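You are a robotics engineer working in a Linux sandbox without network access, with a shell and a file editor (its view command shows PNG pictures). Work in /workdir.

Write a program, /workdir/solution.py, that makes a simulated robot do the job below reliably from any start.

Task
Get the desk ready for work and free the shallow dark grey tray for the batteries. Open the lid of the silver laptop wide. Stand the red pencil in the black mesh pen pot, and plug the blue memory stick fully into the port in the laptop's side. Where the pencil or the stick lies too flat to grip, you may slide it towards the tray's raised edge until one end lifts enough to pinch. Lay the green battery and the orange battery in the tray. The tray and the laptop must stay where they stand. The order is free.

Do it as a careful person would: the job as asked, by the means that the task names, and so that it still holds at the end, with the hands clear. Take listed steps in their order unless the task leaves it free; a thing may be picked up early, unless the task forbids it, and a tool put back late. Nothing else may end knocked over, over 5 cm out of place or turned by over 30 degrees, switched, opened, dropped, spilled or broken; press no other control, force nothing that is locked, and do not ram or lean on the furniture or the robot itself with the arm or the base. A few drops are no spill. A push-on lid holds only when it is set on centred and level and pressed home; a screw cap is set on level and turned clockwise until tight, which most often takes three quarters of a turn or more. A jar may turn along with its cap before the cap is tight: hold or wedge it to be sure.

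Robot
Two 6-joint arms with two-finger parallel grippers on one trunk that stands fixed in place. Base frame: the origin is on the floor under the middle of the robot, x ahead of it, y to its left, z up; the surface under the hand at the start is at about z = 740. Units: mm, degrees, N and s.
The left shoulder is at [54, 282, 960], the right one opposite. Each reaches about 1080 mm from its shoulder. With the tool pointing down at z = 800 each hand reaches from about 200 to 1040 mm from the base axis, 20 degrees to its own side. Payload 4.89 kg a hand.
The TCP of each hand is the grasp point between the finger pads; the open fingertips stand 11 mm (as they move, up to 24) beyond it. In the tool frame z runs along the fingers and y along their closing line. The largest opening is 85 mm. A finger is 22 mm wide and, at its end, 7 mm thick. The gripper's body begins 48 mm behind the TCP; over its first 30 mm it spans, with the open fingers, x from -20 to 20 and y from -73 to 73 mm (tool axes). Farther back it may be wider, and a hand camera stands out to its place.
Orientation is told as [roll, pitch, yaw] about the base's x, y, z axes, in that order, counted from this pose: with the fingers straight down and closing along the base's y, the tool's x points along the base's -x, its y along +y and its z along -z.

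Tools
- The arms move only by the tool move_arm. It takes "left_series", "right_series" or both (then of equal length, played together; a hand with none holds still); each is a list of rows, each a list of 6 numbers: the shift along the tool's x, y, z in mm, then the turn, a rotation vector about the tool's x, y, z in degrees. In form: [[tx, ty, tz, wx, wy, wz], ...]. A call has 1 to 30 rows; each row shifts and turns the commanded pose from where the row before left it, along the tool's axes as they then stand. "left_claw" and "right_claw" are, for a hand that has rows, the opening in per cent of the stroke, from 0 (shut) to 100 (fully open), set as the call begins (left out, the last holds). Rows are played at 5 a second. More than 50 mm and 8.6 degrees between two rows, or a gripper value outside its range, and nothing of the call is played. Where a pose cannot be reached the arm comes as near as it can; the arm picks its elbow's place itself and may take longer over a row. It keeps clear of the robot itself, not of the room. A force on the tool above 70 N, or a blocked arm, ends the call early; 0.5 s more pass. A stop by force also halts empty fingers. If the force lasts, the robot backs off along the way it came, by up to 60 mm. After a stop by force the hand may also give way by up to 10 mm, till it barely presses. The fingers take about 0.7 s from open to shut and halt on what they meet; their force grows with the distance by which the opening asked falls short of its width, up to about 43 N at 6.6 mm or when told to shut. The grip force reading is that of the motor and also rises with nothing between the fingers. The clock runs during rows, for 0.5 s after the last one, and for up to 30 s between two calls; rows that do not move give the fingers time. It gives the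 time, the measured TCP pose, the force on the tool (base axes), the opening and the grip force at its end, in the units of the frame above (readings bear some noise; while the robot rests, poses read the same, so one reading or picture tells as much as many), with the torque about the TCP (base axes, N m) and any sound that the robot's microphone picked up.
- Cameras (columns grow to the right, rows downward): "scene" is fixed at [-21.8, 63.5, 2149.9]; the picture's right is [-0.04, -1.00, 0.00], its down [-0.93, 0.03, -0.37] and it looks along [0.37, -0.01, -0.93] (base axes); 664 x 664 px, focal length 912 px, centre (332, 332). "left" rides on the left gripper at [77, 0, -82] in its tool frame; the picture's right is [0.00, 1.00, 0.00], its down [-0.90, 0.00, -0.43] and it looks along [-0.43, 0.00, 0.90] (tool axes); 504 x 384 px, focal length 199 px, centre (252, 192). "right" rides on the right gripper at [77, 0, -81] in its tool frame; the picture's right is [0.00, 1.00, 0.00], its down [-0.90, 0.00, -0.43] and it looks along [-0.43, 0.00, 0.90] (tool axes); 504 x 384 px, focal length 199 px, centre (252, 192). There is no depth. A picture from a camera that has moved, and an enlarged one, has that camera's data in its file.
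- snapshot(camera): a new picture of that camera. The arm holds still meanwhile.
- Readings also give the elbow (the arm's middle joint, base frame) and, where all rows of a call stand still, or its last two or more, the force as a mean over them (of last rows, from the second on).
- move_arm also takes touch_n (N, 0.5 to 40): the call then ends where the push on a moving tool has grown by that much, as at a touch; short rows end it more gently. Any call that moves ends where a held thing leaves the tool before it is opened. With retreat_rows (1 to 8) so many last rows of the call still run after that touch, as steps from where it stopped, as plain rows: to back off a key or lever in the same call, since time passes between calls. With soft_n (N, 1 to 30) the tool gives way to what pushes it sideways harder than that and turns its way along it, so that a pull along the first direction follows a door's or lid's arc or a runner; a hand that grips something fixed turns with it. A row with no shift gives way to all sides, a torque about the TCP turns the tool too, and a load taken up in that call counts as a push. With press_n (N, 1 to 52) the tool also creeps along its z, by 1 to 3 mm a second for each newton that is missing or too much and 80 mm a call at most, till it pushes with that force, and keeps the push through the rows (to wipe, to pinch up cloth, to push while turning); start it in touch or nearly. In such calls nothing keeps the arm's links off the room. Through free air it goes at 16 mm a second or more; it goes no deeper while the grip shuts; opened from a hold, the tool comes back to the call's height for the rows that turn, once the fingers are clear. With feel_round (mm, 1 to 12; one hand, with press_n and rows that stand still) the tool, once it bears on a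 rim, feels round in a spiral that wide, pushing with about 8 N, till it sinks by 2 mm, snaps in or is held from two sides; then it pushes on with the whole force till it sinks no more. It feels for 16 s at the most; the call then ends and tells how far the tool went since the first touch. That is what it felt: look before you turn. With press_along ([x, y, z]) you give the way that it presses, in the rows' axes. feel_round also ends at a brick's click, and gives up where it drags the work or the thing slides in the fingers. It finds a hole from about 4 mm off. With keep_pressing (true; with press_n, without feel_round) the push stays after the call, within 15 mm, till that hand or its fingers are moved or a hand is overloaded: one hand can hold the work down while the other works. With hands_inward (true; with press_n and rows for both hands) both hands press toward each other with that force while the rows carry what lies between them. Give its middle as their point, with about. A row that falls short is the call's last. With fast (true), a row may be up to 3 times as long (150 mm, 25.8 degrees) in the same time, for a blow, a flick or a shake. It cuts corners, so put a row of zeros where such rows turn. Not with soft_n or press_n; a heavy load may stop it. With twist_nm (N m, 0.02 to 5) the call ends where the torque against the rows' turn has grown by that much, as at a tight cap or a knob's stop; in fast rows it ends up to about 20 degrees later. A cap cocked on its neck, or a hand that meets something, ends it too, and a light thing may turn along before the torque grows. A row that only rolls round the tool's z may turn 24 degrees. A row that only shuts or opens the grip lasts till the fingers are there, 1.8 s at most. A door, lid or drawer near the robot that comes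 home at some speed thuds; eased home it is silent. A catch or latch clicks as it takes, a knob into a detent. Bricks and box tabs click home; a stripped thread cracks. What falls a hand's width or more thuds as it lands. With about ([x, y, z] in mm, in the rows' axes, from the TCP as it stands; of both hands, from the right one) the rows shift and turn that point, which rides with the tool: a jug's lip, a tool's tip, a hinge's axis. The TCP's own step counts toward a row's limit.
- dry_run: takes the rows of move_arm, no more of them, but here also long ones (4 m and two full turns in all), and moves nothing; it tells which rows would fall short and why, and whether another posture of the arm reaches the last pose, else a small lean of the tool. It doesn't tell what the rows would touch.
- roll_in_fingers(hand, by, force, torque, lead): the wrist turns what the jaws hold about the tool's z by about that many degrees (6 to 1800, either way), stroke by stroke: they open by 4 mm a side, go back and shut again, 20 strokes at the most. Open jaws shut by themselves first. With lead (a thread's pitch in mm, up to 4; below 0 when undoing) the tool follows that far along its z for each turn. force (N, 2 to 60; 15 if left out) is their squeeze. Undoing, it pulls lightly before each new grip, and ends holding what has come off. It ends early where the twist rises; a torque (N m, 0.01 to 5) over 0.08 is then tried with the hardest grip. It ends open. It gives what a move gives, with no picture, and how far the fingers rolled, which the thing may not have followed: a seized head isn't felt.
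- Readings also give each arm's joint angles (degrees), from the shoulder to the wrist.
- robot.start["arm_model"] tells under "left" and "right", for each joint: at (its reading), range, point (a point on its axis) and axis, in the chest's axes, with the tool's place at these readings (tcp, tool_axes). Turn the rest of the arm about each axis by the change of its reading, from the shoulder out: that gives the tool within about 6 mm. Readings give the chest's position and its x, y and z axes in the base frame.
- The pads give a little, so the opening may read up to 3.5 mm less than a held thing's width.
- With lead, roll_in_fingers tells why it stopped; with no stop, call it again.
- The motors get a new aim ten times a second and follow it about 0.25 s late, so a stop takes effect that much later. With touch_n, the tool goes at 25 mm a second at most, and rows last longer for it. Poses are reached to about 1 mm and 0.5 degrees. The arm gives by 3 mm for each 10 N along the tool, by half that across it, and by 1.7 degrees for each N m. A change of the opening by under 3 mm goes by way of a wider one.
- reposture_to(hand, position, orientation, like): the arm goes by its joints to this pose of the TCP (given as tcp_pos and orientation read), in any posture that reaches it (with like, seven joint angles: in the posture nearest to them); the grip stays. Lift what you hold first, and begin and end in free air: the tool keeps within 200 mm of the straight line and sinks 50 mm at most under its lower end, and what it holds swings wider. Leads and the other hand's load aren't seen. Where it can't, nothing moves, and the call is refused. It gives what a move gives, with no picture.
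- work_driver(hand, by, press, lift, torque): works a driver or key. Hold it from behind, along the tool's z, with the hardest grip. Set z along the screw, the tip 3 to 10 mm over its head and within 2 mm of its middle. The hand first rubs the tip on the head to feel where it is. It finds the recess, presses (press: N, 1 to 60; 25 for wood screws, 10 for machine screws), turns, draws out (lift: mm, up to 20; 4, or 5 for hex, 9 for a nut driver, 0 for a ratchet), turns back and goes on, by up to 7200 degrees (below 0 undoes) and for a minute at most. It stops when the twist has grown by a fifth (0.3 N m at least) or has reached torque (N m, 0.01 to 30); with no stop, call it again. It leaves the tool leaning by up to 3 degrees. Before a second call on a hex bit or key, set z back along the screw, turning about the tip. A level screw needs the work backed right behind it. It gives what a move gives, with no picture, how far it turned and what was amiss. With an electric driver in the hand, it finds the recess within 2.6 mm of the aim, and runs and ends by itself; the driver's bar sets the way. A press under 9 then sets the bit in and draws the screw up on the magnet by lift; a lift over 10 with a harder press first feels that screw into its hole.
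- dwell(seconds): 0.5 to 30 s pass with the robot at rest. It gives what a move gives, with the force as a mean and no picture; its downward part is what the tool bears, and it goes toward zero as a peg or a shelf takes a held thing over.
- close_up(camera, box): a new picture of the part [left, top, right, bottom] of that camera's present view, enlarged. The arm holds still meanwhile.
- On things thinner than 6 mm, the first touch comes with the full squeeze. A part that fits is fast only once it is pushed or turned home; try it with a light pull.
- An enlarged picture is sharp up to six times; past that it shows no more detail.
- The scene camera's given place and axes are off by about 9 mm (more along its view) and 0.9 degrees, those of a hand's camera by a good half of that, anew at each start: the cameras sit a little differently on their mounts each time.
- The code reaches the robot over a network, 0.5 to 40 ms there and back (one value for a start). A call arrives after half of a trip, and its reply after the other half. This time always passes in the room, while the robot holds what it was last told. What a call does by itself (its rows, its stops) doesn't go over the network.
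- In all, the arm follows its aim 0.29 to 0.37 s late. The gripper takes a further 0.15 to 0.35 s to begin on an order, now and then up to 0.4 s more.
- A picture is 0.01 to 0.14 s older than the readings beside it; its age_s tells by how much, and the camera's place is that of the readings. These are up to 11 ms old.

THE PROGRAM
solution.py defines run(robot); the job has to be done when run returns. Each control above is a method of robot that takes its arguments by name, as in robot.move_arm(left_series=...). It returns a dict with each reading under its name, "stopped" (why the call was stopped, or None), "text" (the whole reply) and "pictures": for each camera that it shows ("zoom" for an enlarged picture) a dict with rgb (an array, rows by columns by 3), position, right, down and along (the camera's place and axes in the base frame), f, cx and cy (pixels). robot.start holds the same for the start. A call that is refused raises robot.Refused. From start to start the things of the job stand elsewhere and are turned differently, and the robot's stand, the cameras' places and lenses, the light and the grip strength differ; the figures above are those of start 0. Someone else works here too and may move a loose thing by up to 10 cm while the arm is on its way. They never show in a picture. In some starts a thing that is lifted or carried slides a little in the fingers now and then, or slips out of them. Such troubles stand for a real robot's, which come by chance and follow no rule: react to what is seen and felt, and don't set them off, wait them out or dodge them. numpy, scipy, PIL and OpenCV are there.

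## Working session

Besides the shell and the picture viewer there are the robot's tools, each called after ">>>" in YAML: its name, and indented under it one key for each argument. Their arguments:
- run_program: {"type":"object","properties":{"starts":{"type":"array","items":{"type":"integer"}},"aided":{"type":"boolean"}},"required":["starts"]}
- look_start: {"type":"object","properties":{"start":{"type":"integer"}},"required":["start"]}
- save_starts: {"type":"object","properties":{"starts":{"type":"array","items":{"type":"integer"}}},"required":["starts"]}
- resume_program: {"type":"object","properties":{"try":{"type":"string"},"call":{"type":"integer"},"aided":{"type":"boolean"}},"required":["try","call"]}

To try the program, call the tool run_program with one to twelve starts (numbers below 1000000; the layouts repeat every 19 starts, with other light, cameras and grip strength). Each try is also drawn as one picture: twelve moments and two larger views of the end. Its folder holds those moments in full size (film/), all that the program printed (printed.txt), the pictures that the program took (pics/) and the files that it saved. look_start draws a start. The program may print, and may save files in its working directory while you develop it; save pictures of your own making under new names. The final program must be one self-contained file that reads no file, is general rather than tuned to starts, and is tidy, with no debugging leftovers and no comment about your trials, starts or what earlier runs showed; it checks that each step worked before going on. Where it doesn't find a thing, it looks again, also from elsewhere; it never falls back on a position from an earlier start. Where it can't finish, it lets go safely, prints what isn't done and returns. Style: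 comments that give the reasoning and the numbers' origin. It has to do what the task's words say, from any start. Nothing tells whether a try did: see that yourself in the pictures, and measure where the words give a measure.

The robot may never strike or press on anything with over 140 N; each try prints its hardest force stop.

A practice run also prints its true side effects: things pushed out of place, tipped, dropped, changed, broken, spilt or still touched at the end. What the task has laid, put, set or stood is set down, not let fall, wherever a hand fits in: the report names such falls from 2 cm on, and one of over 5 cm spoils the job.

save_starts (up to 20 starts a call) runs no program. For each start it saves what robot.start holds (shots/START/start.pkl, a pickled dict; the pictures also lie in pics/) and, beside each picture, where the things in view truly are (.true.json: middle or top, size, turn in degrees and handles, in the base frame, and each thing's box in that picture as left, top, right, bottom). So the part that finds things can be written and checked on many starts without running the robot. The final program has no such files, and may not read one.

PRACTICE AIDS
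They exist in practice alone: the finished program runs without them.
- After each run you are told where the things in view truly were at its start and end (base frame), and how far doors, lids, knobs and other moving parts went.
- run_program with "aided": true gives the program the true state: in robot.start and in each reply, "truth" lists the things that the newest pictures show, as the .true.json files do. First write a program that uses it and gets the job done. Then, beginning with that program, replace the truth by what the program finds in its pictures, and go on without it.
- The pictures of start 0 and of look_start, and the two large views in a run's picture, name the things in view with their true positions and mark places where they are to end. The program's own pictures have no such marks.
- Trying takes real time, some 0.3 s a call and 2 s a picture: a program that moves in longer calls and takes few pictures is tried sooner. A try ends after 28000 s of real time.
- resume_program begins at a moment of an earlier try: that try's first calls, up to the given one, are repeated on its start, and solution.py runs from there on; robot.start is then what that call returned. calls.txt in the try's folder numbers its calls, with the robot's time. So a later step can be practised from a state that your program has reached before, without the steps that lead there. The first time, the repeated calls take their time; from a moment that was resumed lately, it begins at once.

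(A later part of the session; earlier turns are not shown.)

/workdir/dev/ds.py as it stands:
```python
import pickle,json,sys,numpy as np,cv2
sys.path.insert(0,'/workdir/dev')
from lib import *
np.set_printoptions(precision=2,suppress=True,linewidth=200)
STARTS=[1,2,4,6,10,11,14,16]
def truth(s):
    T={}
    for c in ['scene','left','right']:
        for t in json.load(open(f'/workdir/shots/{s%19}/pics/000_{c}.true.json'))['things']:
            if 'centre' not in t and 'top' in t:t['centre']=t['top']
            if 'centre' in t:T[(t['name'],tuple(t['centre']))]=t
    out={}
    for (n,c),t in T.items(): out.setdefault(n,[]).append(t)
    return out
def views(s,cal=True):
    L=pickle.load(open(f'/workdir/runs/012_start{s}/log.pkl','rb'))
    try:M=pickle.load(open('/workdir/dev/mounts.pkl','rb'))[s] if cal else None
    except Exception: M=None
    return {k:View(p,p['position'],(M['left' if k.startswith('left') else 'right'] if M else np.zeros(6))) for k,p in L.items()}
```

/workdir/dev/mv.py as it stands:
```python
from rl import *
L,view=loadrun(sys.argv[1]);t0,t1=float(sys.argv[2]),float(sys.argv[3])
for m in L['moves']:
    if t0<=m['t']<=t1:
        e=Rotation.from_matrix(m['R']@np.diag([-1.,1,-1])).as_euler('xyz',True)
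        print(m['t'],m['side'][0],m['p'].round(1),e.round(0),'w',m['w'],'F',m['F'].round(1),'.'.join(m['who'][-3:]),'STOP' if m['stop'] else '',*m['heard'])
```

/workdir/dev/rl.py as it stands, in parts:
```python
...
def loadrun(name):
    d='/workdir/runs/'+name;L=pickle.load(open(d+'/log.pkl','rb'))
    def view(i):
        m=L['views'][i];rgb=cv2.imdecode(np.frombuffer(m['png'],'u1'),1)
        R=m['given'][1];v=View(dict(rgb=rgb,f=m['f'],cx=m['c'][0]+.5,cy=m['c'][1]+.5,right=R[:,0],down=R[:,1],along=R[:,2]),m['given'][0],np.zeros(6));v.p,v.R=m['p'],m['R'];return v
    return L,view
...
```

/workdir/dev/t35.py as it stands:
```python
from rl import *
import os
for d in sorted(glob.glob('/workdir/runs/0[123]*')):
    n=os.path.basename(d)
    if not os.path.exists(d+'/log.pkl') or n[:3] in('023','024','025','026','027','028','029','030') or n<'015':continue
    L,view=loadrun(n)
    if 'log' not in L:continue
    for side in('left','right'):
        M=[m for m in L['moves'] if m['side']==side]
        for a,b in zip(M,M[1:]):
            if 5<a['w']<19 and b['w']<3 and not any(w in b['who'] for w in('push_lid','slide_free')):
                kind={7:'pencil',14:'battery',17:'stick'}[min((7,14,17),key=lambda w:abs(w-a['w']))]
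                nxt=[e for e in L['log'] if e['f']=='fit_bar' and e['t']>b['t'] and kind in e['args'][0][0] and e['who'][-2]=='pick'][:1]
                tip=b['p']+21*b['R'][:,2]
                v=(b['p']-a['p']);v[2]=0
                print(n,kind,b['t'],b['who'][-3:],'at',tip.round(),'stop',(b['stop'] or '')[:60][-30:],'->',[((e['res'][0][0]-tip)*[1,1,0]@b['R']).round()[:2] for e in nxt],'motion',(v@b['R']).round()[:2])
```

>>> run_program:
  starts: [117,118,119,120,121,122,123,124,125,126,127,128]

```text
start 117: the program ran to its end; ended at 384 s after 198 calls; force stops 0; side effects: none; picture: runs/035_start117/film.png
truly, at the start (base frame, mm): laptop lid middle [490.0, 305.0, 805.0], turned to 24.4 degrees (shut 0.0, open 130.0); pencil middle [424.0, 71.0, 744.0], turned 23.0 degrees; pen pot middle [533.0, -308.0, 789.0], turned -65.0 degrees; memory stick middle [440.0, -71.0, 747.0], turned 90.0 degrees; laptop middle [478.0, 304.0, 746.0], turned 8.0 degrees; rechargeable battery middle [361.0, -90.0, 747.0], turned -52.0 degrees; battery tray top [440.0, -50.0, 744.0], turned -90.0 degrees; rechargeable battery middle [369.0, -305.0, 747.0], turned -106.0 degrees; curved monitor middle [765.0, -71.0, 1043.0], turned to 0.0 degrees (shut -3.0, open 14.0)
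truly, at the end (base frame, mm): laptop lid middle [650.0, 316.0, 862.0], turned to 113.8 degrees (shut 0.0, open 130.0); pencil middle [550.0, -308.0, 816.0], turned -8.0 degrees; pen pot middle [533.0, -308.0, 789.0], turned -65.0 degrees; memory stick middle [505.0, 506.0, 746.0], turned -169.0 degrees; laptop middle [478.0, 304.0, 746.0], turned 5.0 degrees; rechargeable battery middle [433.0, -83.0, 751.0], turned 0.0 degrees; battery tray top [440.0, -50.0, 744.0], turned -90.0 degrees; rechargeable battery middle [432.0, -22.0, 751.0], turned -180.0 degrees
truly, parts that move: laptop lid turns from 0 (shut) to 130 (open) degrees: 24.4 at the start, 24.4 to 113.8 on the way, 113.8 at the end; curved monitor turns from -3 (shut) to 14 (open) degrees: 0 at the start, 0 to 0 on the way, 0 at the end; laptop trackpad slides from 0 (shut) to 1 (open) mm: -0 at the start, -0 to -0 on the way, -0 at the end; interface output knob turns from 0 (shut) to 270 (open) degrees: 170 at the start, 170 to 170 on the way, 170 at the end; left mouse button slides from 0 (shut) to 1 (open) mm: -0 at the start, -0 to -0 on the way, -0 at the end; right mouse button slides from 0 (shut) to 1 (open) mm: -0 at the start, -0 to -0 on the way, -0 at the end; interface gain knob turns from 0 (shut) to 270 (open) degrees: 0 at the start, 0 to 0 on the way, 0 at the end; recorder erase button slides from 0 (shut) to 2 (open) mm: -0 at the start, -0 to -0 on the way, -0 at the end
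   183.6 left ['plug_in', 'push_home']  ['heard: snap']
Trying to lay the green battery in the tray: the green battery is no longer where it was seen.
All done.
time 384.4

start 118: the program ran to its end; ended at 401 s after 198 calls; force stops 0; side effects: none; picture: runs/035_start118/film.png
truly, at the start (base frame, mm): laptop lid middle [440.0, 305.0, 805.0], turned to 24.4 degrees (shut 0.0, open 130.0); pencil middle [340.0, -130.0, 744.0], turned 172.0 degrees; pen pot middle [430.0, -222.0, 789.0], turned 112.0 degrees; memory stick middle [390.0, -71.0, 747.0], turned 90.0 degrees; laptop middle [428.0, 304.0, 746.0], turned 8.0 degrees; rechargeable battery middle [506.0, -100.0, 747.0], turned 151.0 degrees; battery tray top [390.0, -50.0, 744.0], turned -90.0 degrees; rechargeable battery middle [292.0, -310.0, 747.0], turned 28.0 degrees; curved monitor middle [715.0, -70.0, 1043.0], turned to 0.0 degrees (shut -3.0, open 14.0); laptop trackpad middle [362.0, 300.0, 751.0], slid to -0.0 (shut 0.0, open 1.0); interface gain knob middle [671.0, 261.0, 760.0], turned to 0.0 degrees (shut 0.0, open 270.0); interface output knob middle [725.0, 212.0, 791.0], turned to 170.0 degrees (shut 0.0, open 270.0); interface line knob middle [683.0, 216.0, 760.0], turned to 100.0 degrees (shut 0.0, open 270.0); audio interface middle [732.0, 250.0, 762.0], turned -76.0 degrees; monitor stand middle [733.0, -68.0, 925.0], turned -89.0 degrees; battery tray middle [390.0, -50.0, 744.0], turned -90.0 degrees
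truly, at the end (base frame, mm): laptop lid middle [602.0, 316.0, 862.0], turned to 114.6 degrees (shut 0.0, open 130.0); pencil middle [424.0, -207.0, 816.0], turned 117.0 degrees; pen pot middle [430.0, -222.0, 789.0], turned 112.0 degrees; memory stick middle [455.0, 506.0, 746.0], turned -1.0 degrees; laptop middle [428.0, 304.0, 746.0], turned 5.0 degrees; rechargeable battery middle [382.0, -81.0, 751.0], turned 0.0 degrees; battery tray top [390.0, -49.0, 744.0], turned -90.0 degrees; rechargeable battery middle [396.0, -16.0, 751.0], turned 0.0 degrees
truly, parts that move: laptop lid turns from 0 (shut) to 130 (open) degrees: 24.4 at the start, 24.4 to 114.6 on the way, 114.6 at the end; curved monitor turns from -3 (shut) to 14 (open) degrees: 0 at the start, 0 to 0 on the way, 0 at the end; laptop trackpad slides from 0 (shut) to 1 (open) mm: -0 at the start, -0 to -0 on the way, -0 at the end; interface gain knob turns from 0 (shut) to 270 (open) degrees: 0 at the start, 0 to 0 on the way, 0 at the end; interface output knob turns from 0 (shut) to 270 (open) degrees: 170 at the start, 170 to 170 on the way, 170 at the end; interface line knob turns from 0 (shut) to 270 (open) degrees: 100 at the start, 100 to 100 on the way, 100 at the end; left mouse button slides from 0 (shut) to 1 (open) mm: -0 at the start, -0 to -0 on the way, -0 at the end; right mouse button slides from 0 (shut) to 1 (open) mm: -0 at the start, -0 to -0 on the way, -0 at the end
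   188.5 left ['plug_in', 'push_home']  ['heard: snap']
Trying to lay the green battery in the tray: the green battery is no longer where it was seen.
All done.
time 400.7

start 119: the program ran to its end; ended at 406 s after 214 calls; force stops 0; side effects: none; picture: runs/035_start119/film.png
truly, at the start (base frame, mm): laptop lid middle [540.0, 305.0, 805.0], turned to 24.4 degrees (shut 0.0, open 130.0); pencil middle [422.0, 98.0, 744.0], turned -9.0 degrees; pen pot middle [545.0, -293.0, 789.0], turned 157.0 degrees; memory stick middle [490.0, -71.0, 747.0], turned 90.0 degrees; laptop middle [528.0, 304.0, 746.0], turned 8.0 degrees; rechargeable battery middle [384.0, -230.0, 747.0], turned 120.0 degrees; battery tray top [490.0, -50.0, 744.0], turned -90.0 degrees; rechargeable battery middle [387.0, -110.0, 747.0], turned -136.0 degrees; curved monitor middle [815.0, -70.0, 1043.0], turned to 0.0 degrees (shut -3.0, open 14.0); laptop trackpad middle [462.0, 300.0, 751.0], slid to -0.0 (shut 0.0, open 1.0); battery tray middle [490.0, -50.0, 744.0], turned -90.0 degrees; monitor stand middle [833.0, -68.0, 925.0], turned -89.0 degrees
truly, at the end (base frame, mm): laptop lid middle [701.0, 316.0, 862.0], turned to 114.1 degrees (shut 0.0, open 130.0); pencil middle [561.0, -290.0, 815.0], turned 8.0 degrees; pen pot middle [545.0, -293.0, 789.0], turned 157.0 degrees; memory stick middle [555.0, 506.0, 746.0], turned 0.0 degrees; laptop middle [528.0, 304.0, 746.0], turned 5.0 degrees; rechargeable battery middle [482.0, -81.0, 751.0], turned 180.0 degrees; battery tray top [490.0, -50.0, 744.0], turned -90.0 degrees; rechargeable battery middle [483.0, -20.0, 751.0], turned 180.0 degrees
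truly, parts that move: laptop lid turns from 0 (shut) to 130 (open) degrees: 24.4 at the start, 24.4 to 114.1 on the way, 114.1 at the end; curved monitor turns from -3 (shut) to 14 (open) degrees: 0 at the start, 0 to 0 on the way, 0 at the end; laptop trackpad slides from 0 (shut) to 1 (open) mm: -0 at the start, -0 to -0 on the way, -0 at the end; interface line knob turns from 0 (shut) to 270 (open) degrees: 100 at the start, 100 to 100 on the way, 100 at the end; interface gain knob turns from 0 (shut) to 270 (open) degrees: 0 at the start, 0 to 0 on the way, 0 at the end; interface output knob turns from 0 (shut) to 270 (open) degrees: 170 at the start, 170 to 170 on the way, 170 at the end; left mouse button slides from 0 (shut) to 1 (open) mm: -0 at the start, -0 to -0 on the way, -0 at the end; right mouse button slides from 0 (shut) to 1 (open) mm: -0 at the start, -0 to -0 on the way, -0 at the end
   193.7 left ['plug_in', 'push_home']  ['heard: snap']
Trying to lay the orange battery in the tray: the orange battery is no longer where it was seen.
All done.
time 405.9

start 120: the program ran to its end; ended at 504 s after 263 calls; force stops 0; side effects: none; picture: runs/035_start120/film.png
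truly, at the start (base frame, mm): laptop lid middle [490.0, 255.0, 805.0], turned to 24.4 degrees (shut 0.0, open 130.0); pencil middle [459.0, -214.0, 744.0], turned -33.0 degrees; pen pot middle [502.0, -307.0, 789.0], turned -8.0 degrees; memory stick middle [440.0, -121.0, 747.0], turned 90.0 degrees; laptop middle [478.0, 254.0, 746.0], turned 8.0 degrees; rechargeable battery middle [329.0, -318.0, 747.0], turned -148.0 degrees; battery tray top [440.0, -100.0, 744.0], turned -90.0 degrees; rechargeable battery middle [585.0, -232.0, 747.0], turned 40.0 degrees; curved monitor middle [765.0, -121.0, 1043.0], turned to 0.0 degrees (shut -3.0, open 14.0); interface output knob middle [775.0, 162.0, 791.0], turned to 170.0 degrees (shut 0.0, open 270.0); interface gain knob middle [721.0, 210.0, 760.0], turned to 0.0 degrees (shut 0.0, open 270.0); interface line knob middle [733.0, 166.0, 760.0], turned to 100.0 degrees (shut 0.0, open 270.0); laptop trackpad middle [412.0, 250.0, 751.0], slid to -0.0 (shut 0.0, open 1.0); audio interface middle [782.0, 200.0, 762.0], turned -76.0 degrees
truly, at the end (base frame, mm): laptop lid middle [651.0, 266.0, 862.0], turned to 114.3 degrees (shut 0.0, open 130.0); pencil middle [514.0, -317.0, 815.0], turned 160.0 degrees; pen pot middle [502.0, -307.0, 789.0], turned -8.0 degrees; memory stick middle [505.0, 456.0, 746.0], turned -82.0 degrees; laptop middle [478.0, 254.0, 746.0], turned 5.0 degrees; rechargeable battery middle [434.0, -132.0, 751.0], turned -180.0 degrees; battery tray top [440.0, -100.0, 744.0], turned -90.0 degrees; rechargeable battery middle [463.0, -117.0, 751.0], turned 174.0 degrees
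truly, parts that move: laptop lid turns from 0 (shut) to 130 (open) degrees: 24.4 at the start, 24.4 to 114.3 on the way, 114.3 at the end; curved monitor turns from -3 (shut) to 14 (open) degrees: 0 at the start, 0 to 0 on the way, 0 at the end; interface output knob turns from 0 (shut) to 270 (open) degrees: 170 at the start, 170 to 170 on the way, 170 at the end; interface gain knob turns from 0 (shut) to 270 (open) degrees: 0 at the start, 0 to 0 on the way, 0 at the end; interface line knob turns from 0 (shut) to 270 (open) degrees: 100 at the start, 100 to 100 on the way, 100 at the end; laptop trackpad slides from 0 (shut) to 1 (open) mm: -0 at the start, -0 to -0 on the way, -0 at the end; left mouse button slides from 0 (shut) to 1 (open) mm: -0 at the start, -0 to -0 on the way, -0 at the end; right mouse button slides from 0 (shut) to 1 (open) mm: -0 at the start, -0 to -0 on the way, -0 at the end
Trying to plug in the memory stick: the memory stick is no longer where it was seen.
   217.4 left ['plug_in', 'push_home']  ['heard: snap']
Trying to stand the pencil in the pot: held like this, the pencil does not reach the pot's floor.
   397.6 right ['travel', 'go'] stopped in row 8 (right hand): the held thing left the tool; the commanded pose is now the measured one []
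Seeing where the pencil went: the right arm was stopped: stopped in row 8 (right hand): the held thing left the tool; the commanded pose is now the measured one.
Trying to stand the pencil in the pot: the pencil is not in the pot.
All done.
time 504.1

start 121: the program ran to its end; ended at 464 s after 240 calls; force stops 0; side effects: none; picture: runs/035_start121/film.png
truly, at the start (base frame, mm): laptop lid middle [490.0, 255.0, 805.0], turned to 24.4 degrees (shut 0.0, open 130.0); pencil middle [516.0, -174.0, 744.0], turned 180.0 degrees; pen pot middle [592.0, -308.0, 789.0], turned 18.0 degrees; memory stick middle [440.0, -121.0, 747.0], turned 90.0 degrees; laptop middle [478.0, 254.0, 746.0], turned 8.0 degrees; rechargeable battery middle [335.0, -366.0, 747.0], turned 34.0 degrees; battery tray top [440.0, -100.0, 744.0], turned -90.0 degrees; rechargeable battery middle [416.0, -293.0, 747.0], turned 82.0 degrees; curved monitor middle [765.0, -121.0, 1043.0], turned to 0.0 degrees (shut -3.0, open 14.0); battery tray middle [440.0, -100.0, 744.0], turned -90.0 degrees; monitor stand middle [783.0, -118.0, 925.0], turned -89.0 degrees; laptop trackpad middle [412.0, 250.0, 751.0], slid to -0.0 (shut 0.0, open 1.0); interface gain knob middle [721.0, 210.0, 760.0], turned to 0.0 degrees (shut 0.0, open 270.0)
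truly, at the end (base frame, mm): laptop lid middle [650.0, 266.0, 862.0], turned to 113.8 degrees (shut 0.0, open 130.0); pencil middle [606.0, -304.0, 815.0], turned -161.0 degrees; pen pot middle [592.0, -308.0, 789.0], turned 18.0 degrees; memory stick middle [505.0, 456.0, 746.0], turned -171.0 degrees; laptop middle [478.0, 254.0, 746.0], turned 5.0 degrees; rechargeable battery middle [431.0, -131.0, 751.0], turned 0.0 degrees; battery tray top [440.0, -100.0, 744.0], turned -90.0 degrees; rechargeable battery middle [433.0, -68.0, 751.0], turned 0.0 degrees
truly, parts that move: laptop lid turns from 0 (shut) to 130 (open) degrees: 24.4 at the start, 24.4 to 113.8 on the way, 113.8 at the end; curved monitor turns from -3 (shut) to 14 (open) degrees: 0 at the start, 0 to 0 on the way, 0 at the end; laptop trackpad slides from 0 (shut) to 1 (open) mm: -0 at the start, -0 to -0 on the way, -0 at the end; interface gain knob turns from 0 (shut) to 270 (open) degrees: 0 at the start, 0 to 0 on the way, 0 at the end; interface line knob turns from 0 (shut) to 270 (open) degrees: 100 at the start, 100 to 100 on the way, 100 at the end; interface output knob turns from 0 (shut) to 270 (open) degrees: 170 at the start, 170 to 170 on the way, 170 at the end; left mouse button slides from 0 (shut) to 1 (open) mm: -0 at the start, -0 to -0 on the way, -0 at the end; right mouse button slides from 0 (shut) to 1 (open) mm: -0 at the start, -0 to -0 on the way, -0 at the end
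   192.6 left ['plug_in', 'push_home']  ['heard: snap']
   281.2 right ['pick', 'go'] stopped in row 4 (right hand): the held thing left the tool; the commanded pose is now the measured one []
Trying to lay the orange battery in the tray: the right arm was stopped: stopped in row 4 (right hand): the held thing left the tool; the commanded pose is now the measured one.
   362.2 right ['travel', 'go'] stopped in row 8 (right hand): the held thing left the tool; the commanded pose is now the measured one []
Seeing where the pencil went: the right arm was stopped: stopped in row 8 (right hand): the held thing left the tool; the commanded pose is now the measured one.
Trying to stand the pencil in the pot: the pencil is not in the pot.
All done.
time 463.5

start 122: the program ran to its end; ended at 556 s after 303 calls; force stops 0; side effects: none; picture: runs/035_start122/film.png
truly, at the start (base frame, mm): laptop lid middle [490.0, 255.0, 805.0], turned to 24.4 degrees (shut 0.0, open 130.0); pencil middle [539.0, -167.0, 744.0], turned 16.0 degrees; pen pot middle [532.0, -296.0, 789.0], turned -103.0 degrees; memory stick middle [440.0, -121.0, 747.0], turned 90.0 degrees; laptop middle [478.0, 254.0, 746.0], turned 8.0 degrees; rechargeable battery middle [420.0, -239.0, 747.0], turned -36.0 degrees; battery tray top [440.0, -100.0, 744.0], turned -90.0 degrees; rechargeable battery middle [408.0, -307.0, 747.0], turned 167.0 degrees; curved monitor middle [765.0, -121.0, 1043.0], turned to 0.0 degrees (shut -3.0, open 14.0); interface gain knob middle [721.0, 210.0, 760.0], turned to 0.0 degrees (shut 0.0, open 270.0); interface output knob middle [775.0, 162.0, 791.0], turned to 170.0 degrees (shut 0.0, open 270.0); interface line knob middle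 [733.0, 166.0, 760.0], turned to 100.0 degrees (shut 0.0, open 270.0); monitor stand middle [783.0, -118.0, 925.0], turned -89.0 degrees; audio interface middle [782.0, 200.0, 762.0], turned -76.0 degrees; laptop trackpad middle [412.0, 250.0, 751.0], slid to -0.0 (shut 0.0, open 1.0); laptop lead middle [815.0, 300.0, 745.0]
truly, at the end (base frame, mm): laptop lid middle [649.0, 266.0, 862.0], turned to 113.6 degrees (shut 0.0, open 130.0); pencil middle [547.0, -301.0, 815.0], turned -14.0 degrees; pen pot middle [532.0, -296.0, 789.0], turned -103.0 degrees; memory stick middle [504.0, 456.0, 746.0], turned -139.0 degrees; laptop middle [478.0, 254.0, 746.0], turned 5.0 degrees; rechargeable battery middle [429.0, -131.0, 751.0], turned 0.0 degrees; battery tray top [440.0, -100.0, 744.0], turned -90.0 degrees; rechargeable battery middle [432.0, -67.0, 751.0], turned 180.0 degrees
truly, parts that move: laptop lid turns from 0 (shut) to 130 (open) degrees: 24.4 at the start, 24.4 to 113.6 on the way, 113.6 at the end; curved monitor turns from -3 (shut) to 14 (open) degrees: 0 at the start, 0 to 0 on the way, 0 at the end; interface gain knob turns from 0 (shut) to 270 (open) degrees: 0 at the start, 0 to 0 on the way, 0 at the end; interface output knob turns from 0 (shut) to 270 (open) degrees: 170 at the start, 170 to 170 on the way, 170 at the end; interface line knob turns from 0 (shut) to 270 (open) degrees: 100 at the start, 100 to 100 on the way, 100 at the end; laptop trackpad slides from 0 (shut) to 1 (open) mm: -0 at the start, -0 to -0 on the way, -0 at the end; left mouse button slides from 0 (shut) to 1 (open) mm: -0 at the start, -0 to -0 on the way, -0 at the end; right mouse button slides from 0 (shut) to 1 (open) mm: -0 at the start, -0 to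 -0 on the way, -0 at the end
   166.8 left ['travel', 'go'] stopped in row 26 (left hand): the held thing left the tool; the commanded pose is now the measured one []
Trying to plug in the memory stick: the left arm was stopped: stopped in row 26 (left hand): the held thing left the tool; the commanded pose is now the measured one.
   250.0 left ['plug_in', 'push_home']  ['heard: snap']
   342.8 right ['travel', 'go'] stopped in row 10 (right hand): the held thing left the tool; the commanded pose is now the measured one []
Trying to lay the orange battery in the tray: the right arm was stopped: stopped in row 10 (right hand): the held thing left the tool; the commanded pose is now the measured one.
   424.3 right ['pick', 'go'] stopped in row 4 (right hand): the held thing left the tool; the commanded pose is now the measured one []
Trying to stand the pencil in the pot: the right arm was stopped: stopped in row 4 (right hand): the held thing left the tool; the commanded pose is now the measured one.
   455.7 right ['travel', 'go'] stopped in row 9 (right hand): the held thing left the tool; the commanded pose is now the measured one []
Seeing where the pencil went: the right arm was stopped: stopped in row 9 (right hand): the held thing left the tool; the commanded pose is now the measured one.
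Trying to stand the pencil in the pot: the pencil is not in the pot.
All done.
time 556.4

start 123: the program ran to its end; ended at 375 s after 184 calls; force stops 0; side effects: none; picture: runs/035_start123/film.png
truly, at the start (base frame, mm): laptop lid middle [490.0, 205.0, 805.0], turned to 24.4 degrees (shut 0.0, open 130.0); pencil middle [382.0, -69.0, 744.0], turned -5.0 degrees; pen pot middle [559.0, -251.0, 789.0], turned 37.0 degrees; memory stick middle [440.0, -171.0, 747.0], turned 90.0 degrees; laptop middle [478.0, 204.0, 746.0], turned 8.0 degrees; rechargeable battery middle [333.0, -358.0, 747.0], turned -88.0 degrees; battery tray top [440.0, -150.0, 744.0], turned -90.0 degrees; rechargeable battery middle [423.0, -278.0, 747.0], turned 36.0 degrees; curved monitor middle [765.0, -171.0, 1043.0], turned to 0.0 degrees (shut -3.0, open 14.0); laptop trackpad middle [412.0, 200.0, 751.0], slid to -0.0 (shut 0.0, open 1.0); interface gain knob middle [721.0, 160.0, 760.0], turned to 0.0 degrees (shut 0.0, open 270.0); interface output knob middle [775.0, 112.0, 791.0], turned to 170.0 degrees (shut 0.0, open 270.0); interface line knob middle [733.0, 116.0, 760.0], turned to 100.0 degrees (shut 0.0, open 270.0); battery tray middle [440.0, -150.0, 744.0], turned -90.0 degrees; monitor stand middle [783.0, -168.0, 925.0], turned -89.0 degrees; audio interface middle [782.0, 150.0, 762.0], turned -76.0 degrees
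truly, at the end (base frame, mm): laptop lid middle [650.0, 216.0, 862.0], turned to 113.9 degrees (shut 0.0, open 130.0); pencil middle [558.0, -235.0, 815.0], turned -73.0 degrees; pen pot middle [559.0, -251.0, 789.0], turned 37.0 degrees; memory stick middle [505.0, 406.0, 746.0], turned -2.0 degrees; laptop middle [478.0, 204.0, 746.0], turned 5.0 degrees; rechargeable battery middle [433.0, -182.0, 751.0], turned 0.0 degrees; battery tray top [440.0, -151.0, 744.0], turned -90.0 degrees; rechargeable battery middle [437.0, -119.0, 751.0], turned -1.0 degrees
truly, parts that move: laptop lid turns from 0 (shut) to 130 (open) degrees: 24.4 at the start, 24.4 to 113.9 on the way, 113.9 at the end; curved monitor turns from -3 (shut) to 14 (open) degrees: 0 at the start, 0 to 0 on the way, 0 at the end; laptop trackpad slides from 0 (shut) to 1 (open) mm: -0 at the start, -0 to -0 on the way, -0 at the end; interface gain knob turns from 0 (shut) to 270 (open) degrees: 0 at the start, 0 to 0 on the way, 0 at the end; interface output knob turns from 0 (shut) to 270 (open) degrees: 170 at the start, 170 to 170 on the way, 170 at the end; interface line knob turns from 0 (shut) to 270 (open) degrees: 100 at the start, 100 to 100 on the way, 100 at the end; left mouse button slides from 0 (shut) to 1 (open) mm: -0 at the start, -0 to -0 on the way, -0 at the end; right mouse button slides from 0 (shut) to 1 (open) mm: -0 at the start, -0 to -0 on the way, -0 at the end
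   192.1 left ['plug_in', 'push_home']  ['heard: snap']
All done.
time 374.6

start 124: the program ran to its end; ended at 467 s after 234 calls; force stops 0; side effects: none; picture: runs/035_start124/film.png
truly, at the start (base frame, mm): laptop lid middle [490.0, 255.0, 805.0], turned to 24.4 degrees (shut 0.0, open 130.0); pencil middle [399.0, -277.0, 744.0], turned -6.0 degrees; pen pot middle [585.0, -183.0, 789.0], turned -109.0 degrees; memory stick middle [440.0, -121.0, 747.0], turned 90.0 degrees; laptop middle [478.0, 254.0, 746.0], turned 8.0 degrees; rechargeable battery middle [598.0, -262.0, 747.0], turned 74.0 degrees; battery tray top [440.0, -100.0, 744.0], turned -90.0 degrees; rechargeable battery middle [385.0, -212.0, 747.0], turned 4.0 degrees; curved monitor middle [765.0, -121.0, 1043.0], turned to 0.0 degrees (shut -3.0, open 14.0); laptop trackpad middle [412.0, 250.0, 751.0], slid to -0.0 (shut 0.0, open 1.0); monitor stand middle [783.0, -118.0, 925.0], turned -89.0 degrees; interface gain knob middle [721.0, 210.0, 760.0], turned to 0.0 degrees (shut 0.0, open 270.0); interface output knob middle [775.0, 162.0, 791.0], turned to 170.0 degrees (shut 0.0, open 270.0); interface line knob middle [733.0, 166.0, 760.0], turned to 100.0 degrees (shut 0.0, open 270.0)
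truly, at the end (base frame, mm): laptop lid middle [650.0, 266.0, 862.0], turned to 113.9 degrees (shut 0.0, open 130.0); pencil middle [601.0, -180.0, 816.0], turned 18.0 degrees; pen pot middle [585.0, -183.0, 789.0], turned -109.0 degrees; memory stick middle [505.0, 456.0, 746.0], turned -173.0 degrees; laptop middle [478.0, 254.0, 746.0], turned 5.0 degrees; rechargeable battery middle [425.0, -117.0, 751.0], turned 1.0 degrees; battery tray top [440.0, -100.0, 744.0], turned -90.0 degrees; rechargeable battery middle [442.0, -68.0, 751.0], turned 0.0 degrees
truly, parts that move: laptop lid turns from 0 (shut) to 130 (open) degrees: 24.4 at the start, 24.4 to 113.9 on the way, 113.9 at the end; curved monitor turns from -3 (shut) to 14 (open) degrees: 0 at the start, 0 to 0 on the way, 0 at the end; laptop trackpad slides from 0 (shut) to 1 (open) mm: -0 at the start, -0 to -0 on the way, -0 at the end; interface gain knob turns from 0 (shut) to 270 (open) degrees: 0 at the start, 0 to 0 on the way, 0 at the end; interface output knob turns from 0 (shut) to 270 (open) degrees: 170 at the start, 170 to 170 on the way, 170 at the end; interface line knob turns from 0 (shut) to 270 (open) degrees: 100 at the start, 100 to 100 on the way, 100 at the end; left mouse button slides from 0 (shut) to 1 (open) mm: -0 at the start, -0 to -0 on the way, -0 at the end; right mouse button slides from 0 (shut) to 1 (open) mm: -0 at the start, -0 to -0 on the way, -0 at the end
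Trying to plug in the memory stick: the memory stick is no longer where it was seen.
Trying to plug in the memory stick: the memory stick slipped out of the fingers.
   194.7 left ['recover', 'go'] stopped in row 2 (left hand): the held thing left the tool; the commanded pose is now the measured one []
Trying to free the left hand: the left arm was stopped: stopped in row 2 (left hand): the held thing left the tool; the commanded pose is now the measured one.
   285.7 left ['plug_in', 'push_home']  ['heard: snap']
All done.
time 466.6

start 125: the program ran to its end; ended at 379 s after 196 calls; force stops 0; side effects: none; picture: runs/035_start125/film.png
truly, at the start (base frame, mm): laptop lid middle [490.0, 205.0, 805.0], turned to 24.4 degrees (shut 0.0, open 130.0); pencil middle [359.0, -355.0, 744.0], turned 169.0 degrees; pen pot middle [543.0, -194.0, 789.0], turned 116.0 degrees; memory stick middle [440.0, -171.0, 747.0], turned 90.0 degrees; laptop middle [478.0, 204.0, 746.0], turned 8.0 degrees; rechargeable battery middle [550.0, -412.0, 747.0], turned 102.0 degrees; battery tray top [440.0, -150.0, 744.0], turned -90.0 degrees; rechargeable battery middle [333.0, -181.0, 747.0], turned 102.0 degrees; curved monitor middle [765.0, -171.0, 1043.0], turned to 0.0 degrees (shut -3.0, open 14.0); monitor stand middle [783.0, -168.0, 925.0], turned -89.0 degrees; battery tray middle [440.0, -150.0, 744.0], turned -90.0 degrees
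truly, at the end (base frame, mm): laptop lid middle [651.0, 216.0, 862.0], turned to 114.1 degrees (shut 0.0, open 130.0); pencil middle [557.0, -187.0, 815.0], turned -159.0 degrees; pen pot middle [543.0, -194.0, 789.0], turned 116.0 degrees; memory stick middle [505.0, 406.0, 746.0], turned -110.0 degrees; laptop middle [478.0, 204.0, 746.0], turned 5.0 degrees; rechargeable battery middle [431.0, -119.0, 751.0], turned -179.0 degrees; battery tray top [440.0, -151.0, 744.0], turned -90.0 degrees; rechargeable battery middle [440.0, -186.0, 751.0], turned 91.0 degrees
truly, parts that move: laptop lid turns from 0 (shut) to 130 (open) degrees: 24.4 at the start, 24.4 to 114.1 on the way, 114.1 at the end; curved monitor turns from -3 (shut) to 14 (open) degrees: 0 at the start, 0 to 0 on the way, 0 at the end; laptop trackpad slides from 0 (shut) to 1 (open) mm: -0 at the start, -0 to -0 on the way, -0 at the end; interface line knob turns from 0 (shut) to 270 (open) degrees: 100 at the start, 100 to 100 on the way, 100 at the end; interface gain knob turns from 0 (shut) to 270 (open) degrees: 0 at the start, 0 to 0 on the way, 0 at the end; interface output knob turns from 0 (shut) to 270 (open) degrees: 170 at the start, 170 to 170 on the way, 170 at the end; left mouse button slides from 0 (shut) to 1 (open) mm: -0 at the start, -0 to -0 on the way, -0 at the end; right mouse button slides from 0 (shut) to 1 (open) mm: -0 at the start, -0 to -0 on the way, -0 at the end
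   209.5 left ['plug_in', 'push_home']  ['heard: snap']
All done.
time 379.0

start 126: the program ran to its end; ended at 362 s after 184 calls; force stops 0; side effects: none; picture: runs/035_start126/film.png
truly, at the start (base frame, mm): laptop lid middle [490.0, 305.0, 805.0], turned to 24.4 degrees (shut 0.0, open 130.0); pencil middle [490.0, 38.0, 744.0], turned 139.0 degrees; pen pot middle [578.0, -129.0, 789.0], turned 33.0 degrees; memory stick middle [440.0, -71.0, 747.0], turned 90.0 degrees; laptop middle [478.0, 304.0, 746.0], turned 8.0 degrees; rechargeable battery middle [493.0, -333.0, 747.0], turned 84.0 degrees; battery tray top [440.0, -50.0, 744.0], turned -90.0 degrees; rechargeable battery middle [327.0, -168.0, 747.0], turned -102.0 degrees; curved monitor middle [765.0, -70.0, 1043.0], turned to 0.0 degrees (shut -3.0, open 14.0); laptop trackpad middle [412.0, 300.0, 751.0], slid to -0.0 (shut 0.0, open 1.0); monitor stand middle [783.0, -68.0, 925.0], turned -89.0 degrees; laptop lead plug middle [541.0, 497.0, 746.0], turned 97.0 degrees; battery tray middle [440.0, -50.0, 744.0], turned -90.0 degrees; interface gain knob middle [721.0, 261.0, 760.0], turned to 0.0 degrees (shut 0.0, open 270.0)
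truly, at the end (base frame, mm): laptop lid middle [650.0, 316.0, 862.0], turned to 114.0 degrees (shut 0.0, open 130.0); pencil middle [585.0, -114.0, 816.0], turned 57.0 degrees; pen pot middle [578.0, -129.0, 789.0], turned 34.0 degrees; memory stick middle [505.0, 506.0, 746.0], turned 1.0 degrees; laptop middle [478.0, 304.0, 746.0], turned 5.0 degrees; rechargeable battery middle [435.0, -80.0, 751.0], turned 0.0 degrees; battery tray top [440.0, -50.0, 744.0], turned -90.0 degrees; rechargeable battery middle [433.0, -18.0, 751.0], turned 180.0 degrees
truly, parts that move: laptop lid turns from 0 (shut) to 130 (open) degrees: 24.4 at the start, 24.4 to 114 on the way, 114 at the end; curved monitor turns from -3 (shut) to 14 (open) degrees: 0 at the start, 0 to 0 on the way, 0 at the end; laptop trackpad slides from 0 (shut) to 1 (open) mm: -0 at the start, -0 to -0 on the way, -0 at the end; interface gain knob turns from 0 (shut) to 270 (open) degrees: 0 at the start, 0 to 0 on the way, 0 at the end; interface line knob turns from 0 (shut) to 270 (open) degrees: 100 at the start, 100 to 100 on the way, 100 at the end; interface output knob turns from 0 (shut) to 270 (open) degrees: 170 at the start, 170 to 170 on the way, 170 at the end; left mouse button slides from 0 (shut) to 1 (open) mm: -0 at the start, -0 to -0 on the way, -0 at the end; right mouse button slides from 0 (shut) to 1 (open) mm: -0 at the start, -0 to -0 on the way, -0 at the end
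   183.0 left ['plug_in', 'push_home']  ['heard: snap']
All done.
time 361.8

start 127: the program ran to its end; ended at 396 s after 199 calls; force stops 0; side effects: none; picture: runs/035_start127/film.png
truly, at the start (base frame, mm): laptop lid middle [490.0, 255.0, 805.0], turned to 24.4 degrees (shut 0.0, open 130.0); pencil middle [389.0, -31.0, 744.0], turned -163.0 degrees; pen pot middle [579.0, -197.0, 789.0], turned 102.0 degrees; memory stick middle [440.0, -121.0, 747.0], turned 90.0 degrees; laptop middle [478.0, 254.0, 746.0], turned 8.0 degrees; rechargeable battery middle [510.0, -77.0, 747.0], turned 151.0 degrees; battery tray top [440.0, -100.0, 744.0], turned -90.0 degrees; rechargeable battery middle [370.0, -318.0, 747.0], turned -121.0 degrees; curved monitor middle [765.0, -121.0, 1043.0], turned to 0.0 degrees (shut -3.0, open 14.0)
truly, at the end (base frame, mm): laptop lid middle [650.0, 266.0, 862.0], turned to 113.9 degrees (shut 0.0, open 130.0); pencil middle [591.0, -186.0, 815.0], turned 43.0 degrees; pen pot middle [579.0, -197.0, 789.0], turned 102.0 degrees; memory stick middle [505.0, 456.0, 746.0], turned -169.0 degrees; laptop middle [478.0, 254.0, 746.0], turned 5.0 degrees; rechargeable battery middle [431.0, -132.0, 751.0], turned 179.0 degrees; battery tray top [440.0, -100.0, 744.0], turned -90.0 degrees; rechargeable battery middle [431.0, -70.0, 751.0], turned 180.0 degrees
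truly, parts that move: laptop lid turns from 0 (shut) to 130 (open) degrees: 24.4 at the start, 24.4 to 113.9 on the way, 113.9 at the end; curved monitor turns from -3 (shut) to 14 (open) degrees: 0 at the start, 0 to 0 on the way, 0 at the end; laptop trackpad slides from 0 (shut) to 1 (open) mm: -0 at the start, -0 to -0 on the way, -0 at the end; interface line knob turns from 0 (shut) to 270 (open) degrees: 100 at the start, 100 to 100 on the way, 100 at the end; interface gain knob turns from 0 (shut) to 270 (open) degrees: 0 at the start, 0 to 0 on the way, 0 at the end; interface output knob turns from 0 (shut) to 270 (open) degrees: 170 at the start, 170 to 170 on the way, 170 at the end; left mouse button slides from 0 (shut) to 1 (open) mm: -0 at the start, -0 to -0 on the way, -0 at the end; right mouse button slides from 0 (shut) to 1 (open) mm: -0 at the start, -0 to -0 on the way, -0 at the end
Trying to plug in the memory stick: the memory stick is no longer where it was seen.
   215.8 left ['plug_in', 'push_home']  ['heard: snap']
All done.
time 396.5

start 128: the program ran to its end; ended at 377 s after 186 calls; force stops 0; side effects: none; picture: runs/035_start128/film.png
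truly, at the start (base frame, mm): laptop lid middle [540.0, 255.0, 805.0], turned to 24.4 degrees (shut 0.0, open 130.0); pencil middle [628.0, -186.0, 744.0], turned -38.0 degrees; pen pot middle [393.0, -369.0, 789.0], turned -180.0 degrees; memory stick middle [490.0, -121.0, 747.0], turned 90.0 degrees; laptop middle [528.0, 254.0, 746.0], turned 8.0 degrees; rechargeable battery middle [464.0, -234.0, 747.0], turned 164.0 degrees; battery tray top [490.0, -100.0, 744.0], turned -90.0 degrees; rechargeable battery middle [475.0, -370.0, 747.0], turned -136.0 degrees; curved monitor middle [815.0, -121.0, 1043.0], turned to 0.0 degrees (shut -3.0, open 14.0); laptop trackpad middle [462.0, 250.0, 751.0], slid to -0.0 (shut 0.0, open 1.0); monitor stand middle [833.0, -118.0, 925.0], turned -89.0 degrees; battery tray middle [490.0, -100.0, 744.0], turned -90.0 degrees; interface gain knob middle [771.0, 210.0, 760.0], turned to 0.0 degrees (shut 0.0, open 270.0)
truly, at the end (base frame, mm): laptop lid middle [700.0, 266.0, 862.0], turned to 113.7 degrees (shut 0.0, open 130.0); pencil middle [402.0, -356.0, 816.0], turned 61.0 degrees; pen pot middle [393.0, -369.0, 789.0], turned -180.0 degrees; memory stick middle [555.0, 456.0, 746.0], turned -173.0 degrees; laptop middle [528.0, 254.0, 746.0], turned 5.0 degrees; rechargeable battery middle [479.0, -134.0, 751.0], turned -180.0 degrees; battery tray top [490.0, -100.0, 744.0], turned -90.0 degrees; rechargeable battery middle [481.0, -69.0, 751.0], turned 180.0 degrees
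truly, parts that move: laptop lid turns from 0 (shut) to 130 (open) degrees: 24.4 at the start, 24.4 to 113.7 on the way, 113.7 at the end; curved monitor turns from -3 (shut) to 14 (open) degrees: 0 at the start, 0 to 0 on the way, 0 at the end; laptop trackpad slides from 0 (shut) to 1 (open) mm: -0 at the start, -0 to -0 on the way, -0 at the end; interface gain knob turns from 0 (shut) to 270 (open) degrees: 0 at the start, 0 to 0 on the way, 0 at the end; interface line knob turns from 0 (shut) to 270 (open) degrees: 100 at the start, 100 to 100 on the way, 100 at the end; interface output knob turns from 0 (shut) to 270 (open) degrees: 170 at the start, 170 to 170 on the way, 170 at the end; left mouse button slides from 0 (shut) to 1 (open) mm: -0 at the start, -0 to -0 on the way, -0 at the end; right mouse button slides from 0 (shut) to 1 (open) mm: -0 at the start, -0 to -0 on the way, -0 at the end
   190.5 left ['plug_in', 'push_home']  ['heard: snap']
All done.
time 377.3
```

```bash
cd /workdir/dev && python t35.py 2>&1 | grep "^03[45]" | cut -c1-220; python mv.py 035_start124 176 200 | cut -c1-170;  python mv.py 035_start124 215 292 | cut -c1-170
```

```text
179.8 l [445.3 -76.3 898.3] [ 0.  0. 90.] w 29.4 F [-0.7 -0.5  0.7] pick.travel.go 
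183.9 l [444.9 -77.1 798.3] [ 0. -0. 90.] w 25.1 F [-0.5  0.4 -0.9] plug_in.pick.go 
185.2 l [444.9 -75.8 776. ] [ 0. -0. 90.] w 25.1 F [0.4 0.3 0. ] pick.feel.go 
187.7 l [446.  -77.6 767.7] [ 0. -0. 90.] w 25.1 F [ 0.1 -0.1  0.2] plug_in.pick.feel STOP
189.0 l [447.2 -77.3 768.8] [ 0. -0. 90.] w 25.1 F [-0.1 -0.2  0.4] pick.settle.go 
190.2 l [446.2 -77.  769.3] [-0.  0. 90.] w 25.1 F [0.1 0.2 0.6] pick.settle.go 
192.3 l [446.1 -77.1 769.3] [-0.  0. 90.] w 17.4 F [ 0.2 -0.4  0.7] plug_in.pick.grip 
193.7 l [446.  -77.2 794.3] [-0.  0. 90.] w 14.1 F [-0.3  0.7  0.5] plug_in.pick.go 
194.7 l [446.5 -75.9 815.9] [-0.  0. 90.] w 14.1 F [ 0.6  0.4 -0.1] attempt.recover.go STOP
215.5 r [ 398.6 -463.2 1231.7] [40. -0.  0.] w 85.3 F [-0.6  0.   0.2] park.travel.go 
222.3 l [458.1   4.8 883.7] [-0. 30. 66.] w 25.1 F [-0.2  1.1  0.2] pick.travel.go 
226.7 l [438.9 -42.8 799.1] [-0. 30. 67.] w 25.1 F [ 0.   0.5 -0.2] plug_in.pick.go 
227.9 l [434.4 -51.9 778.5] [-0. 30. 67.] w 25.1 F [-0.3 -0.2  0.3] pick.feel.go 
230.8 l [433.1 -57.3 770. ] [-0. 30. 67.] w 25.1 F [-0.6  0.8  1.1] plug_in.pick.feel STOP
232.0 l [434.3 -56.3 771.1] [-0. 30. 67.] w 25.1 F [-0.5  0.  -0.4] pick.settle.go 
234.1 l [434.2 -56.3 771.1] [-0. 30. 67.] w 17.5 F [-0.1 -1.2  0.4] plug_in.pick.grip 
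235.5 l [439.2 -44.4 792.9] [-0. 30. 67.] w 17.5 F [0.1 0.  0.2] plug_in.pick.go 
242.3 l [446.9 453.1 786.5] [  0.  30. -86.] w 16.8 F [-0.6 -0.8 -0.1] lay.travel.go 
243.3 l [446.8 453.2 786.5] [  0.  30. -86.] w 16.8 F [0.1 0.9 0.2] lay.travel.go 
244.4 l [445.8 458.1 777.5] [  0.  30. -86.] w 16.8 F [ 0.4 -0.1 -0.2] lay.feel.go 
247.7 l [447.2 464.7 767.5] [  0.  30. -86.] w 16.8 F [-0.2  0.3  0.5] plug_in.lay.feel STOP
249.8 l [447.2 464.6 767.6] [  0.  30. -86.] w 27.7 F [ 0.2 -0.9 -0.7] plug_in.lay.grip 
251.1 l [448.2 439.4 810.6] [  0.  30. -86.] w 27.7 F [0.3 0.2 0.3] plug_in.lay.go 
253.8 l [442.5 484.7 894.2] [  0.  -0. -86.] w 29.0 F [0.9 0.1 0.6] pick.travel.go 
258.7 l [446.2 481.3 795.8] [  0.  -0. -87.] w 29.0 F [ 0.2  0.2 -0.4] plug_in.pick.go 
259.9 l [444.6 481.9 770.7] [  0.  -0. -87.] w 29.0 F [0.8 0.  0. ] pick.feel.go 
262.3 l [445.9 482.2 763.7] [  0.  -0. -87.] w 29.0 F [-0.2  0.1  0.9] plug_in.pick.feel STOP
263.6 l [445.9 482.1 765.6] [ -0.   0. -87.] w 29.0 F [-0.2 -0.4 -0.2] pick.settle.go 
265.6 l [445.9 482.1 765.6] [ -0.   0. -87.] w 17.2 F [ 0.4 -0.3 -0.1] plug_in.pick.grip 
267.1 l [445.7 480.8 790.6] [ -0.   0. -87.] w 17.2 F [ 0.1 -0.3  0.8] plug_in.pick.go 
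269.6 l [503.9 479.1 774.7] [ -0.   0. -86.] w 17.2 F [ 0.   0.  -0.6] push_home.travel.go 
270.8 l [503.9 479.1 774.8] [ -0.   0. -86.] w 17.2 F [ 0.3  1.  -0.7] push_home.settle.go 
272.1 l [503.7 480.2 774.9] [  0.  -0. -86.] w 17.2 F [-1.   0.  -0.3] push_home.settle.go 
273.4 l [503.4 472.2 774.6] [  0.  -0. -86.] w 17.2 F [-0.1  0.1  0.2] push_home.feel.go 
276.3 l [502.6 471.9 765.3] [  0.  -0. -86.] w 17.2 F [0.2 0.  1.1] plug_in.push_home.feel STOP
277.5 l [504.3 471.8 768.1] [  0.  -0. -86.] w 17.2 F [ 0.6 -0.7  0.3] push_home.settle.go 
278.8 l [503.2 472.5 767.3] [  0.   0. -86.] w 17.0 F [ 0.4 -0.3 -0.1] push_home.settle.go 
280.1 l [504.2 471.6 767.3] [  0.  -0. -86.] w 17.0 F [-0.1 -1.1  0.2] push_home.settle.go 
281.3 l [503.4 471.7 768.5] [ -0.   0. -86.] w 17.0 F [0.5 0.2 0.5] push_home.settle.go 
285.7 l [504.3 460.8 768.2] [ -0.   0. -86.] w 17.0 F [ 0.4  1.4 -0.8] attempt.plug_in.push_home STOP heard: snap
287.1 l [504.3 460.8 768.2] [ -0.   0. -86.] w 17.0 F [ 0.1  3.  -0.1] plug_in.leave_in_port.go 
289.2 l [504.4 460.  768.1] [ -0.   0. -86.] w 26.7 F [0.1 1.1 0.2] plug_in.leave_in_port.grip 
291.1 l [503.  460.8 813.4] [ -0.   0. -86.] w 26.7 F [-0.1 -0.1  0.5] plug_in.leave_in_port.go 
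```

View /workdir/runs/035_start124/film.png

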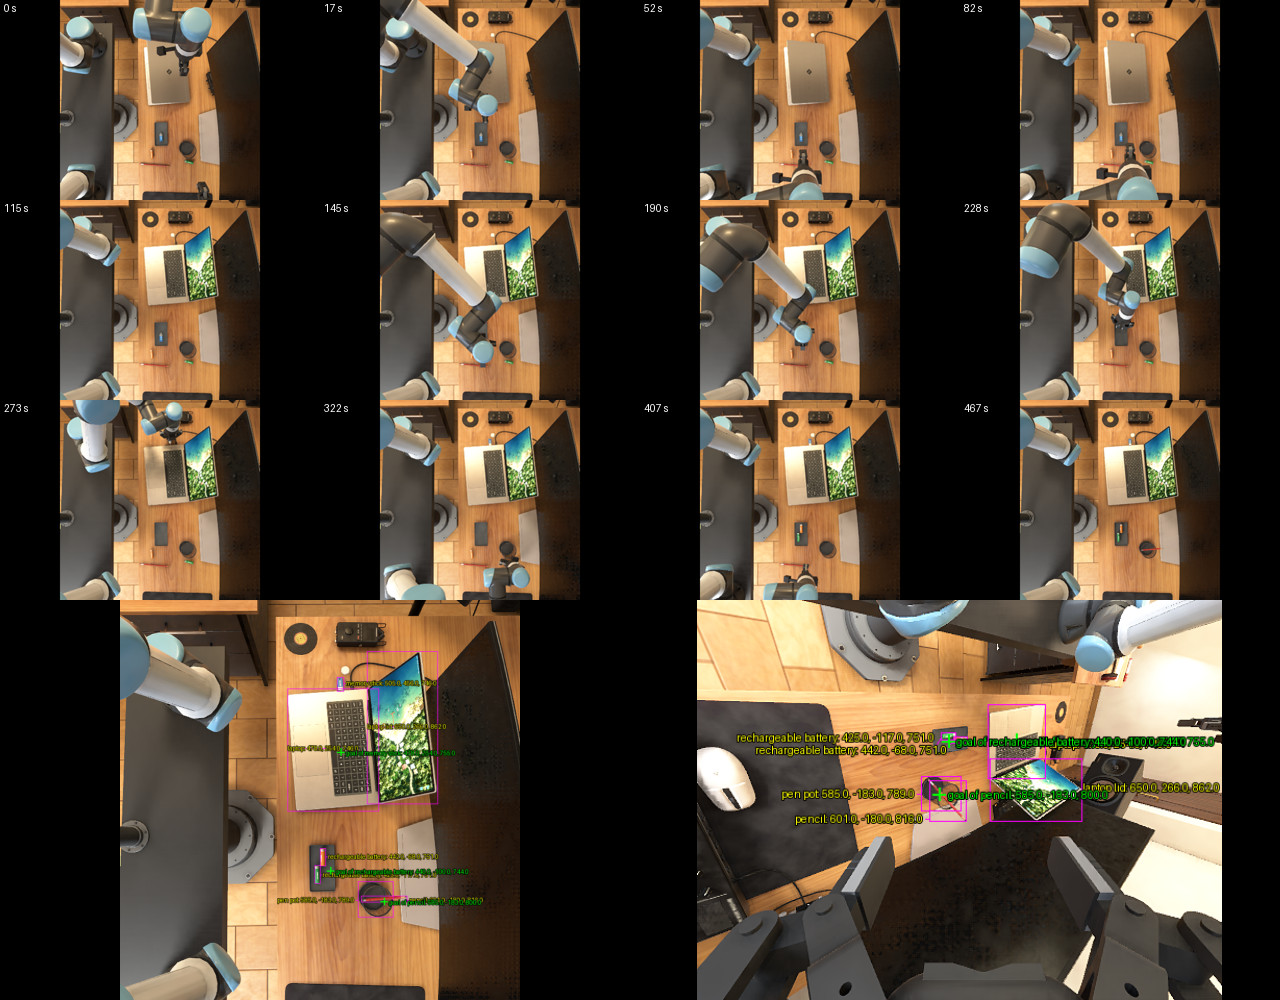

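```bash
cd /workdir/dev && cat > t44.py <<'E'
from rl import *
import os
for d in sorted(glob.glob('/workdir/runs/0*')):
    n=os.path.basename(d)
    if not os.path.exists(d+'/log.pkl') or n<sys.argv[1]:continue
    L,view=loadrun(n)
    if 'log' not in L:continue
    for side in('left','right'):
        M=[m for m in L['moves'] if m['side']==side]
        for a,b in zip(M,M[1:]):
            if (5.5<a['w']<19 or 49<a['w']<52) and 1.5<a['w']-b['w']<4.5 and b['who'][-1]!='grip':
                kind={7:'pencil',14:'battery',17:'stick',50:'battery'}[min((7,14,17,50),key=lambda w:abs(w-a['w']))]
                nxt=[e for e in L['log'] if e['f']=='fit_bar' and e['t']>b['t'] and kind in e['args'][0][0] and e['who'][-2]=='pick'][:1]
                tip=b['p']+21*b['R'][:,2]
                v=(b['p']-a['p']);v[2]=0
                print(n,kind,b['t'],b['who'][-3:-1],'at',tip.round(),'->',[((e['res'][0][0]-tip)*[1,1,0]@b['R']).round()[:2] for e in nxt],[e['res'][0][0].round() for e in nxt],'motion',(v@b['R']).round()[:2])
E
python t44.py 034
```

```text
034_start109 battery 275.9 ['lay_in_tray', 'pick'] at [ 478. -372.  771.] -> [array([-3., 22.])] [array([ 496., -359.,  747.])] motion [-6.  0.]
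034_start109 battery 306.3 ['lay_in_tray', 'pick'] at [ 499. -362.  772.] -> [array([-2.,  1.])] [array([ 501., -363.,  747.])] motion [-7. -1.]
034_start109 pencil 381.9 ['lower_pencil', 'travel'] at [ 669. -222.  875.] -> [array([49., -0.])] [array([ 628., -194.,  744.])] motion [ 0. -2.]
034_start109 pencil 442.8 ['lower_pencil', 'travel'] at [ 636. -262.  932.] -> [array([24., 34.])] [array([ 597., -249.,  744.])] motion [49. -9.]
034_start111 battery 230.8 ['lay', 'travel'] at [ 445. -351.  781.] -> [array([ -6., -54.])] [array([ 487., -385.,  747.])] motion [ -8. 129.]
034_start111 battery 319.9 ['lay_in_tray', 'pick'] at [ 624. -334.  769.] -> [array([1., 8.])] [array([ 627., -342.,  747.])] motion [-1.  1.]
035_start120 pencil 397.6 ['lower_pencil', 'travel'] at [ 568. -138.  872.] -> [array([33., -1.])] [array([ 545., -161.,  744.])] motion [6. 1.]
035_start121 battery 281.2 ['lay_in_tray', 'pick'] at [ 416. -295.  769.] -> [array([-1.,  5.])] [array([ 417., -290.,  747.])] motion [ 1. -2.]
035_start121 pencil 362.2 ['lower_pencil', 'travel'] at [ 562. -189.  849.] -> [array([35., 13.])] [array([ 526., -177.,  744.])] motion [ 14. -14.]
035_start122 stick 166.8 ['push_home', 'travel'] at [482. 295. 787.] -> [array([-19.,  -4.])] [array([496., 281., 744.])] motion [211. 368.]
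035_start122 battery 342.8 ['lay', 'travel'] at [ 421. -173.  778.] -> [array([70., 11.])] [array([ 404., -242.,  747.])] motion [-134.    0.]
035_start122 pencil 424.3 ['stand_pencil', 'pick'] at [ 591. -151.  769.] -> [array([54., -2.])] [array([ 540., -168.,  744.])] motion [-0.  0.]
035_start122 pencil 455.7 ['lower_pencil', 'travel'] at [ 581. -159.  879.] -> [array([35.,  3.])] [array([ 547., -167.,  744.])] motion [13. -3.]
035_start124 stick 193.7 ['plug_in', 'pick'] at [446. -77. 773.] -> [array([-10.,  17.])] [array([429., -67., 744.])] motion [0. 0.]
```

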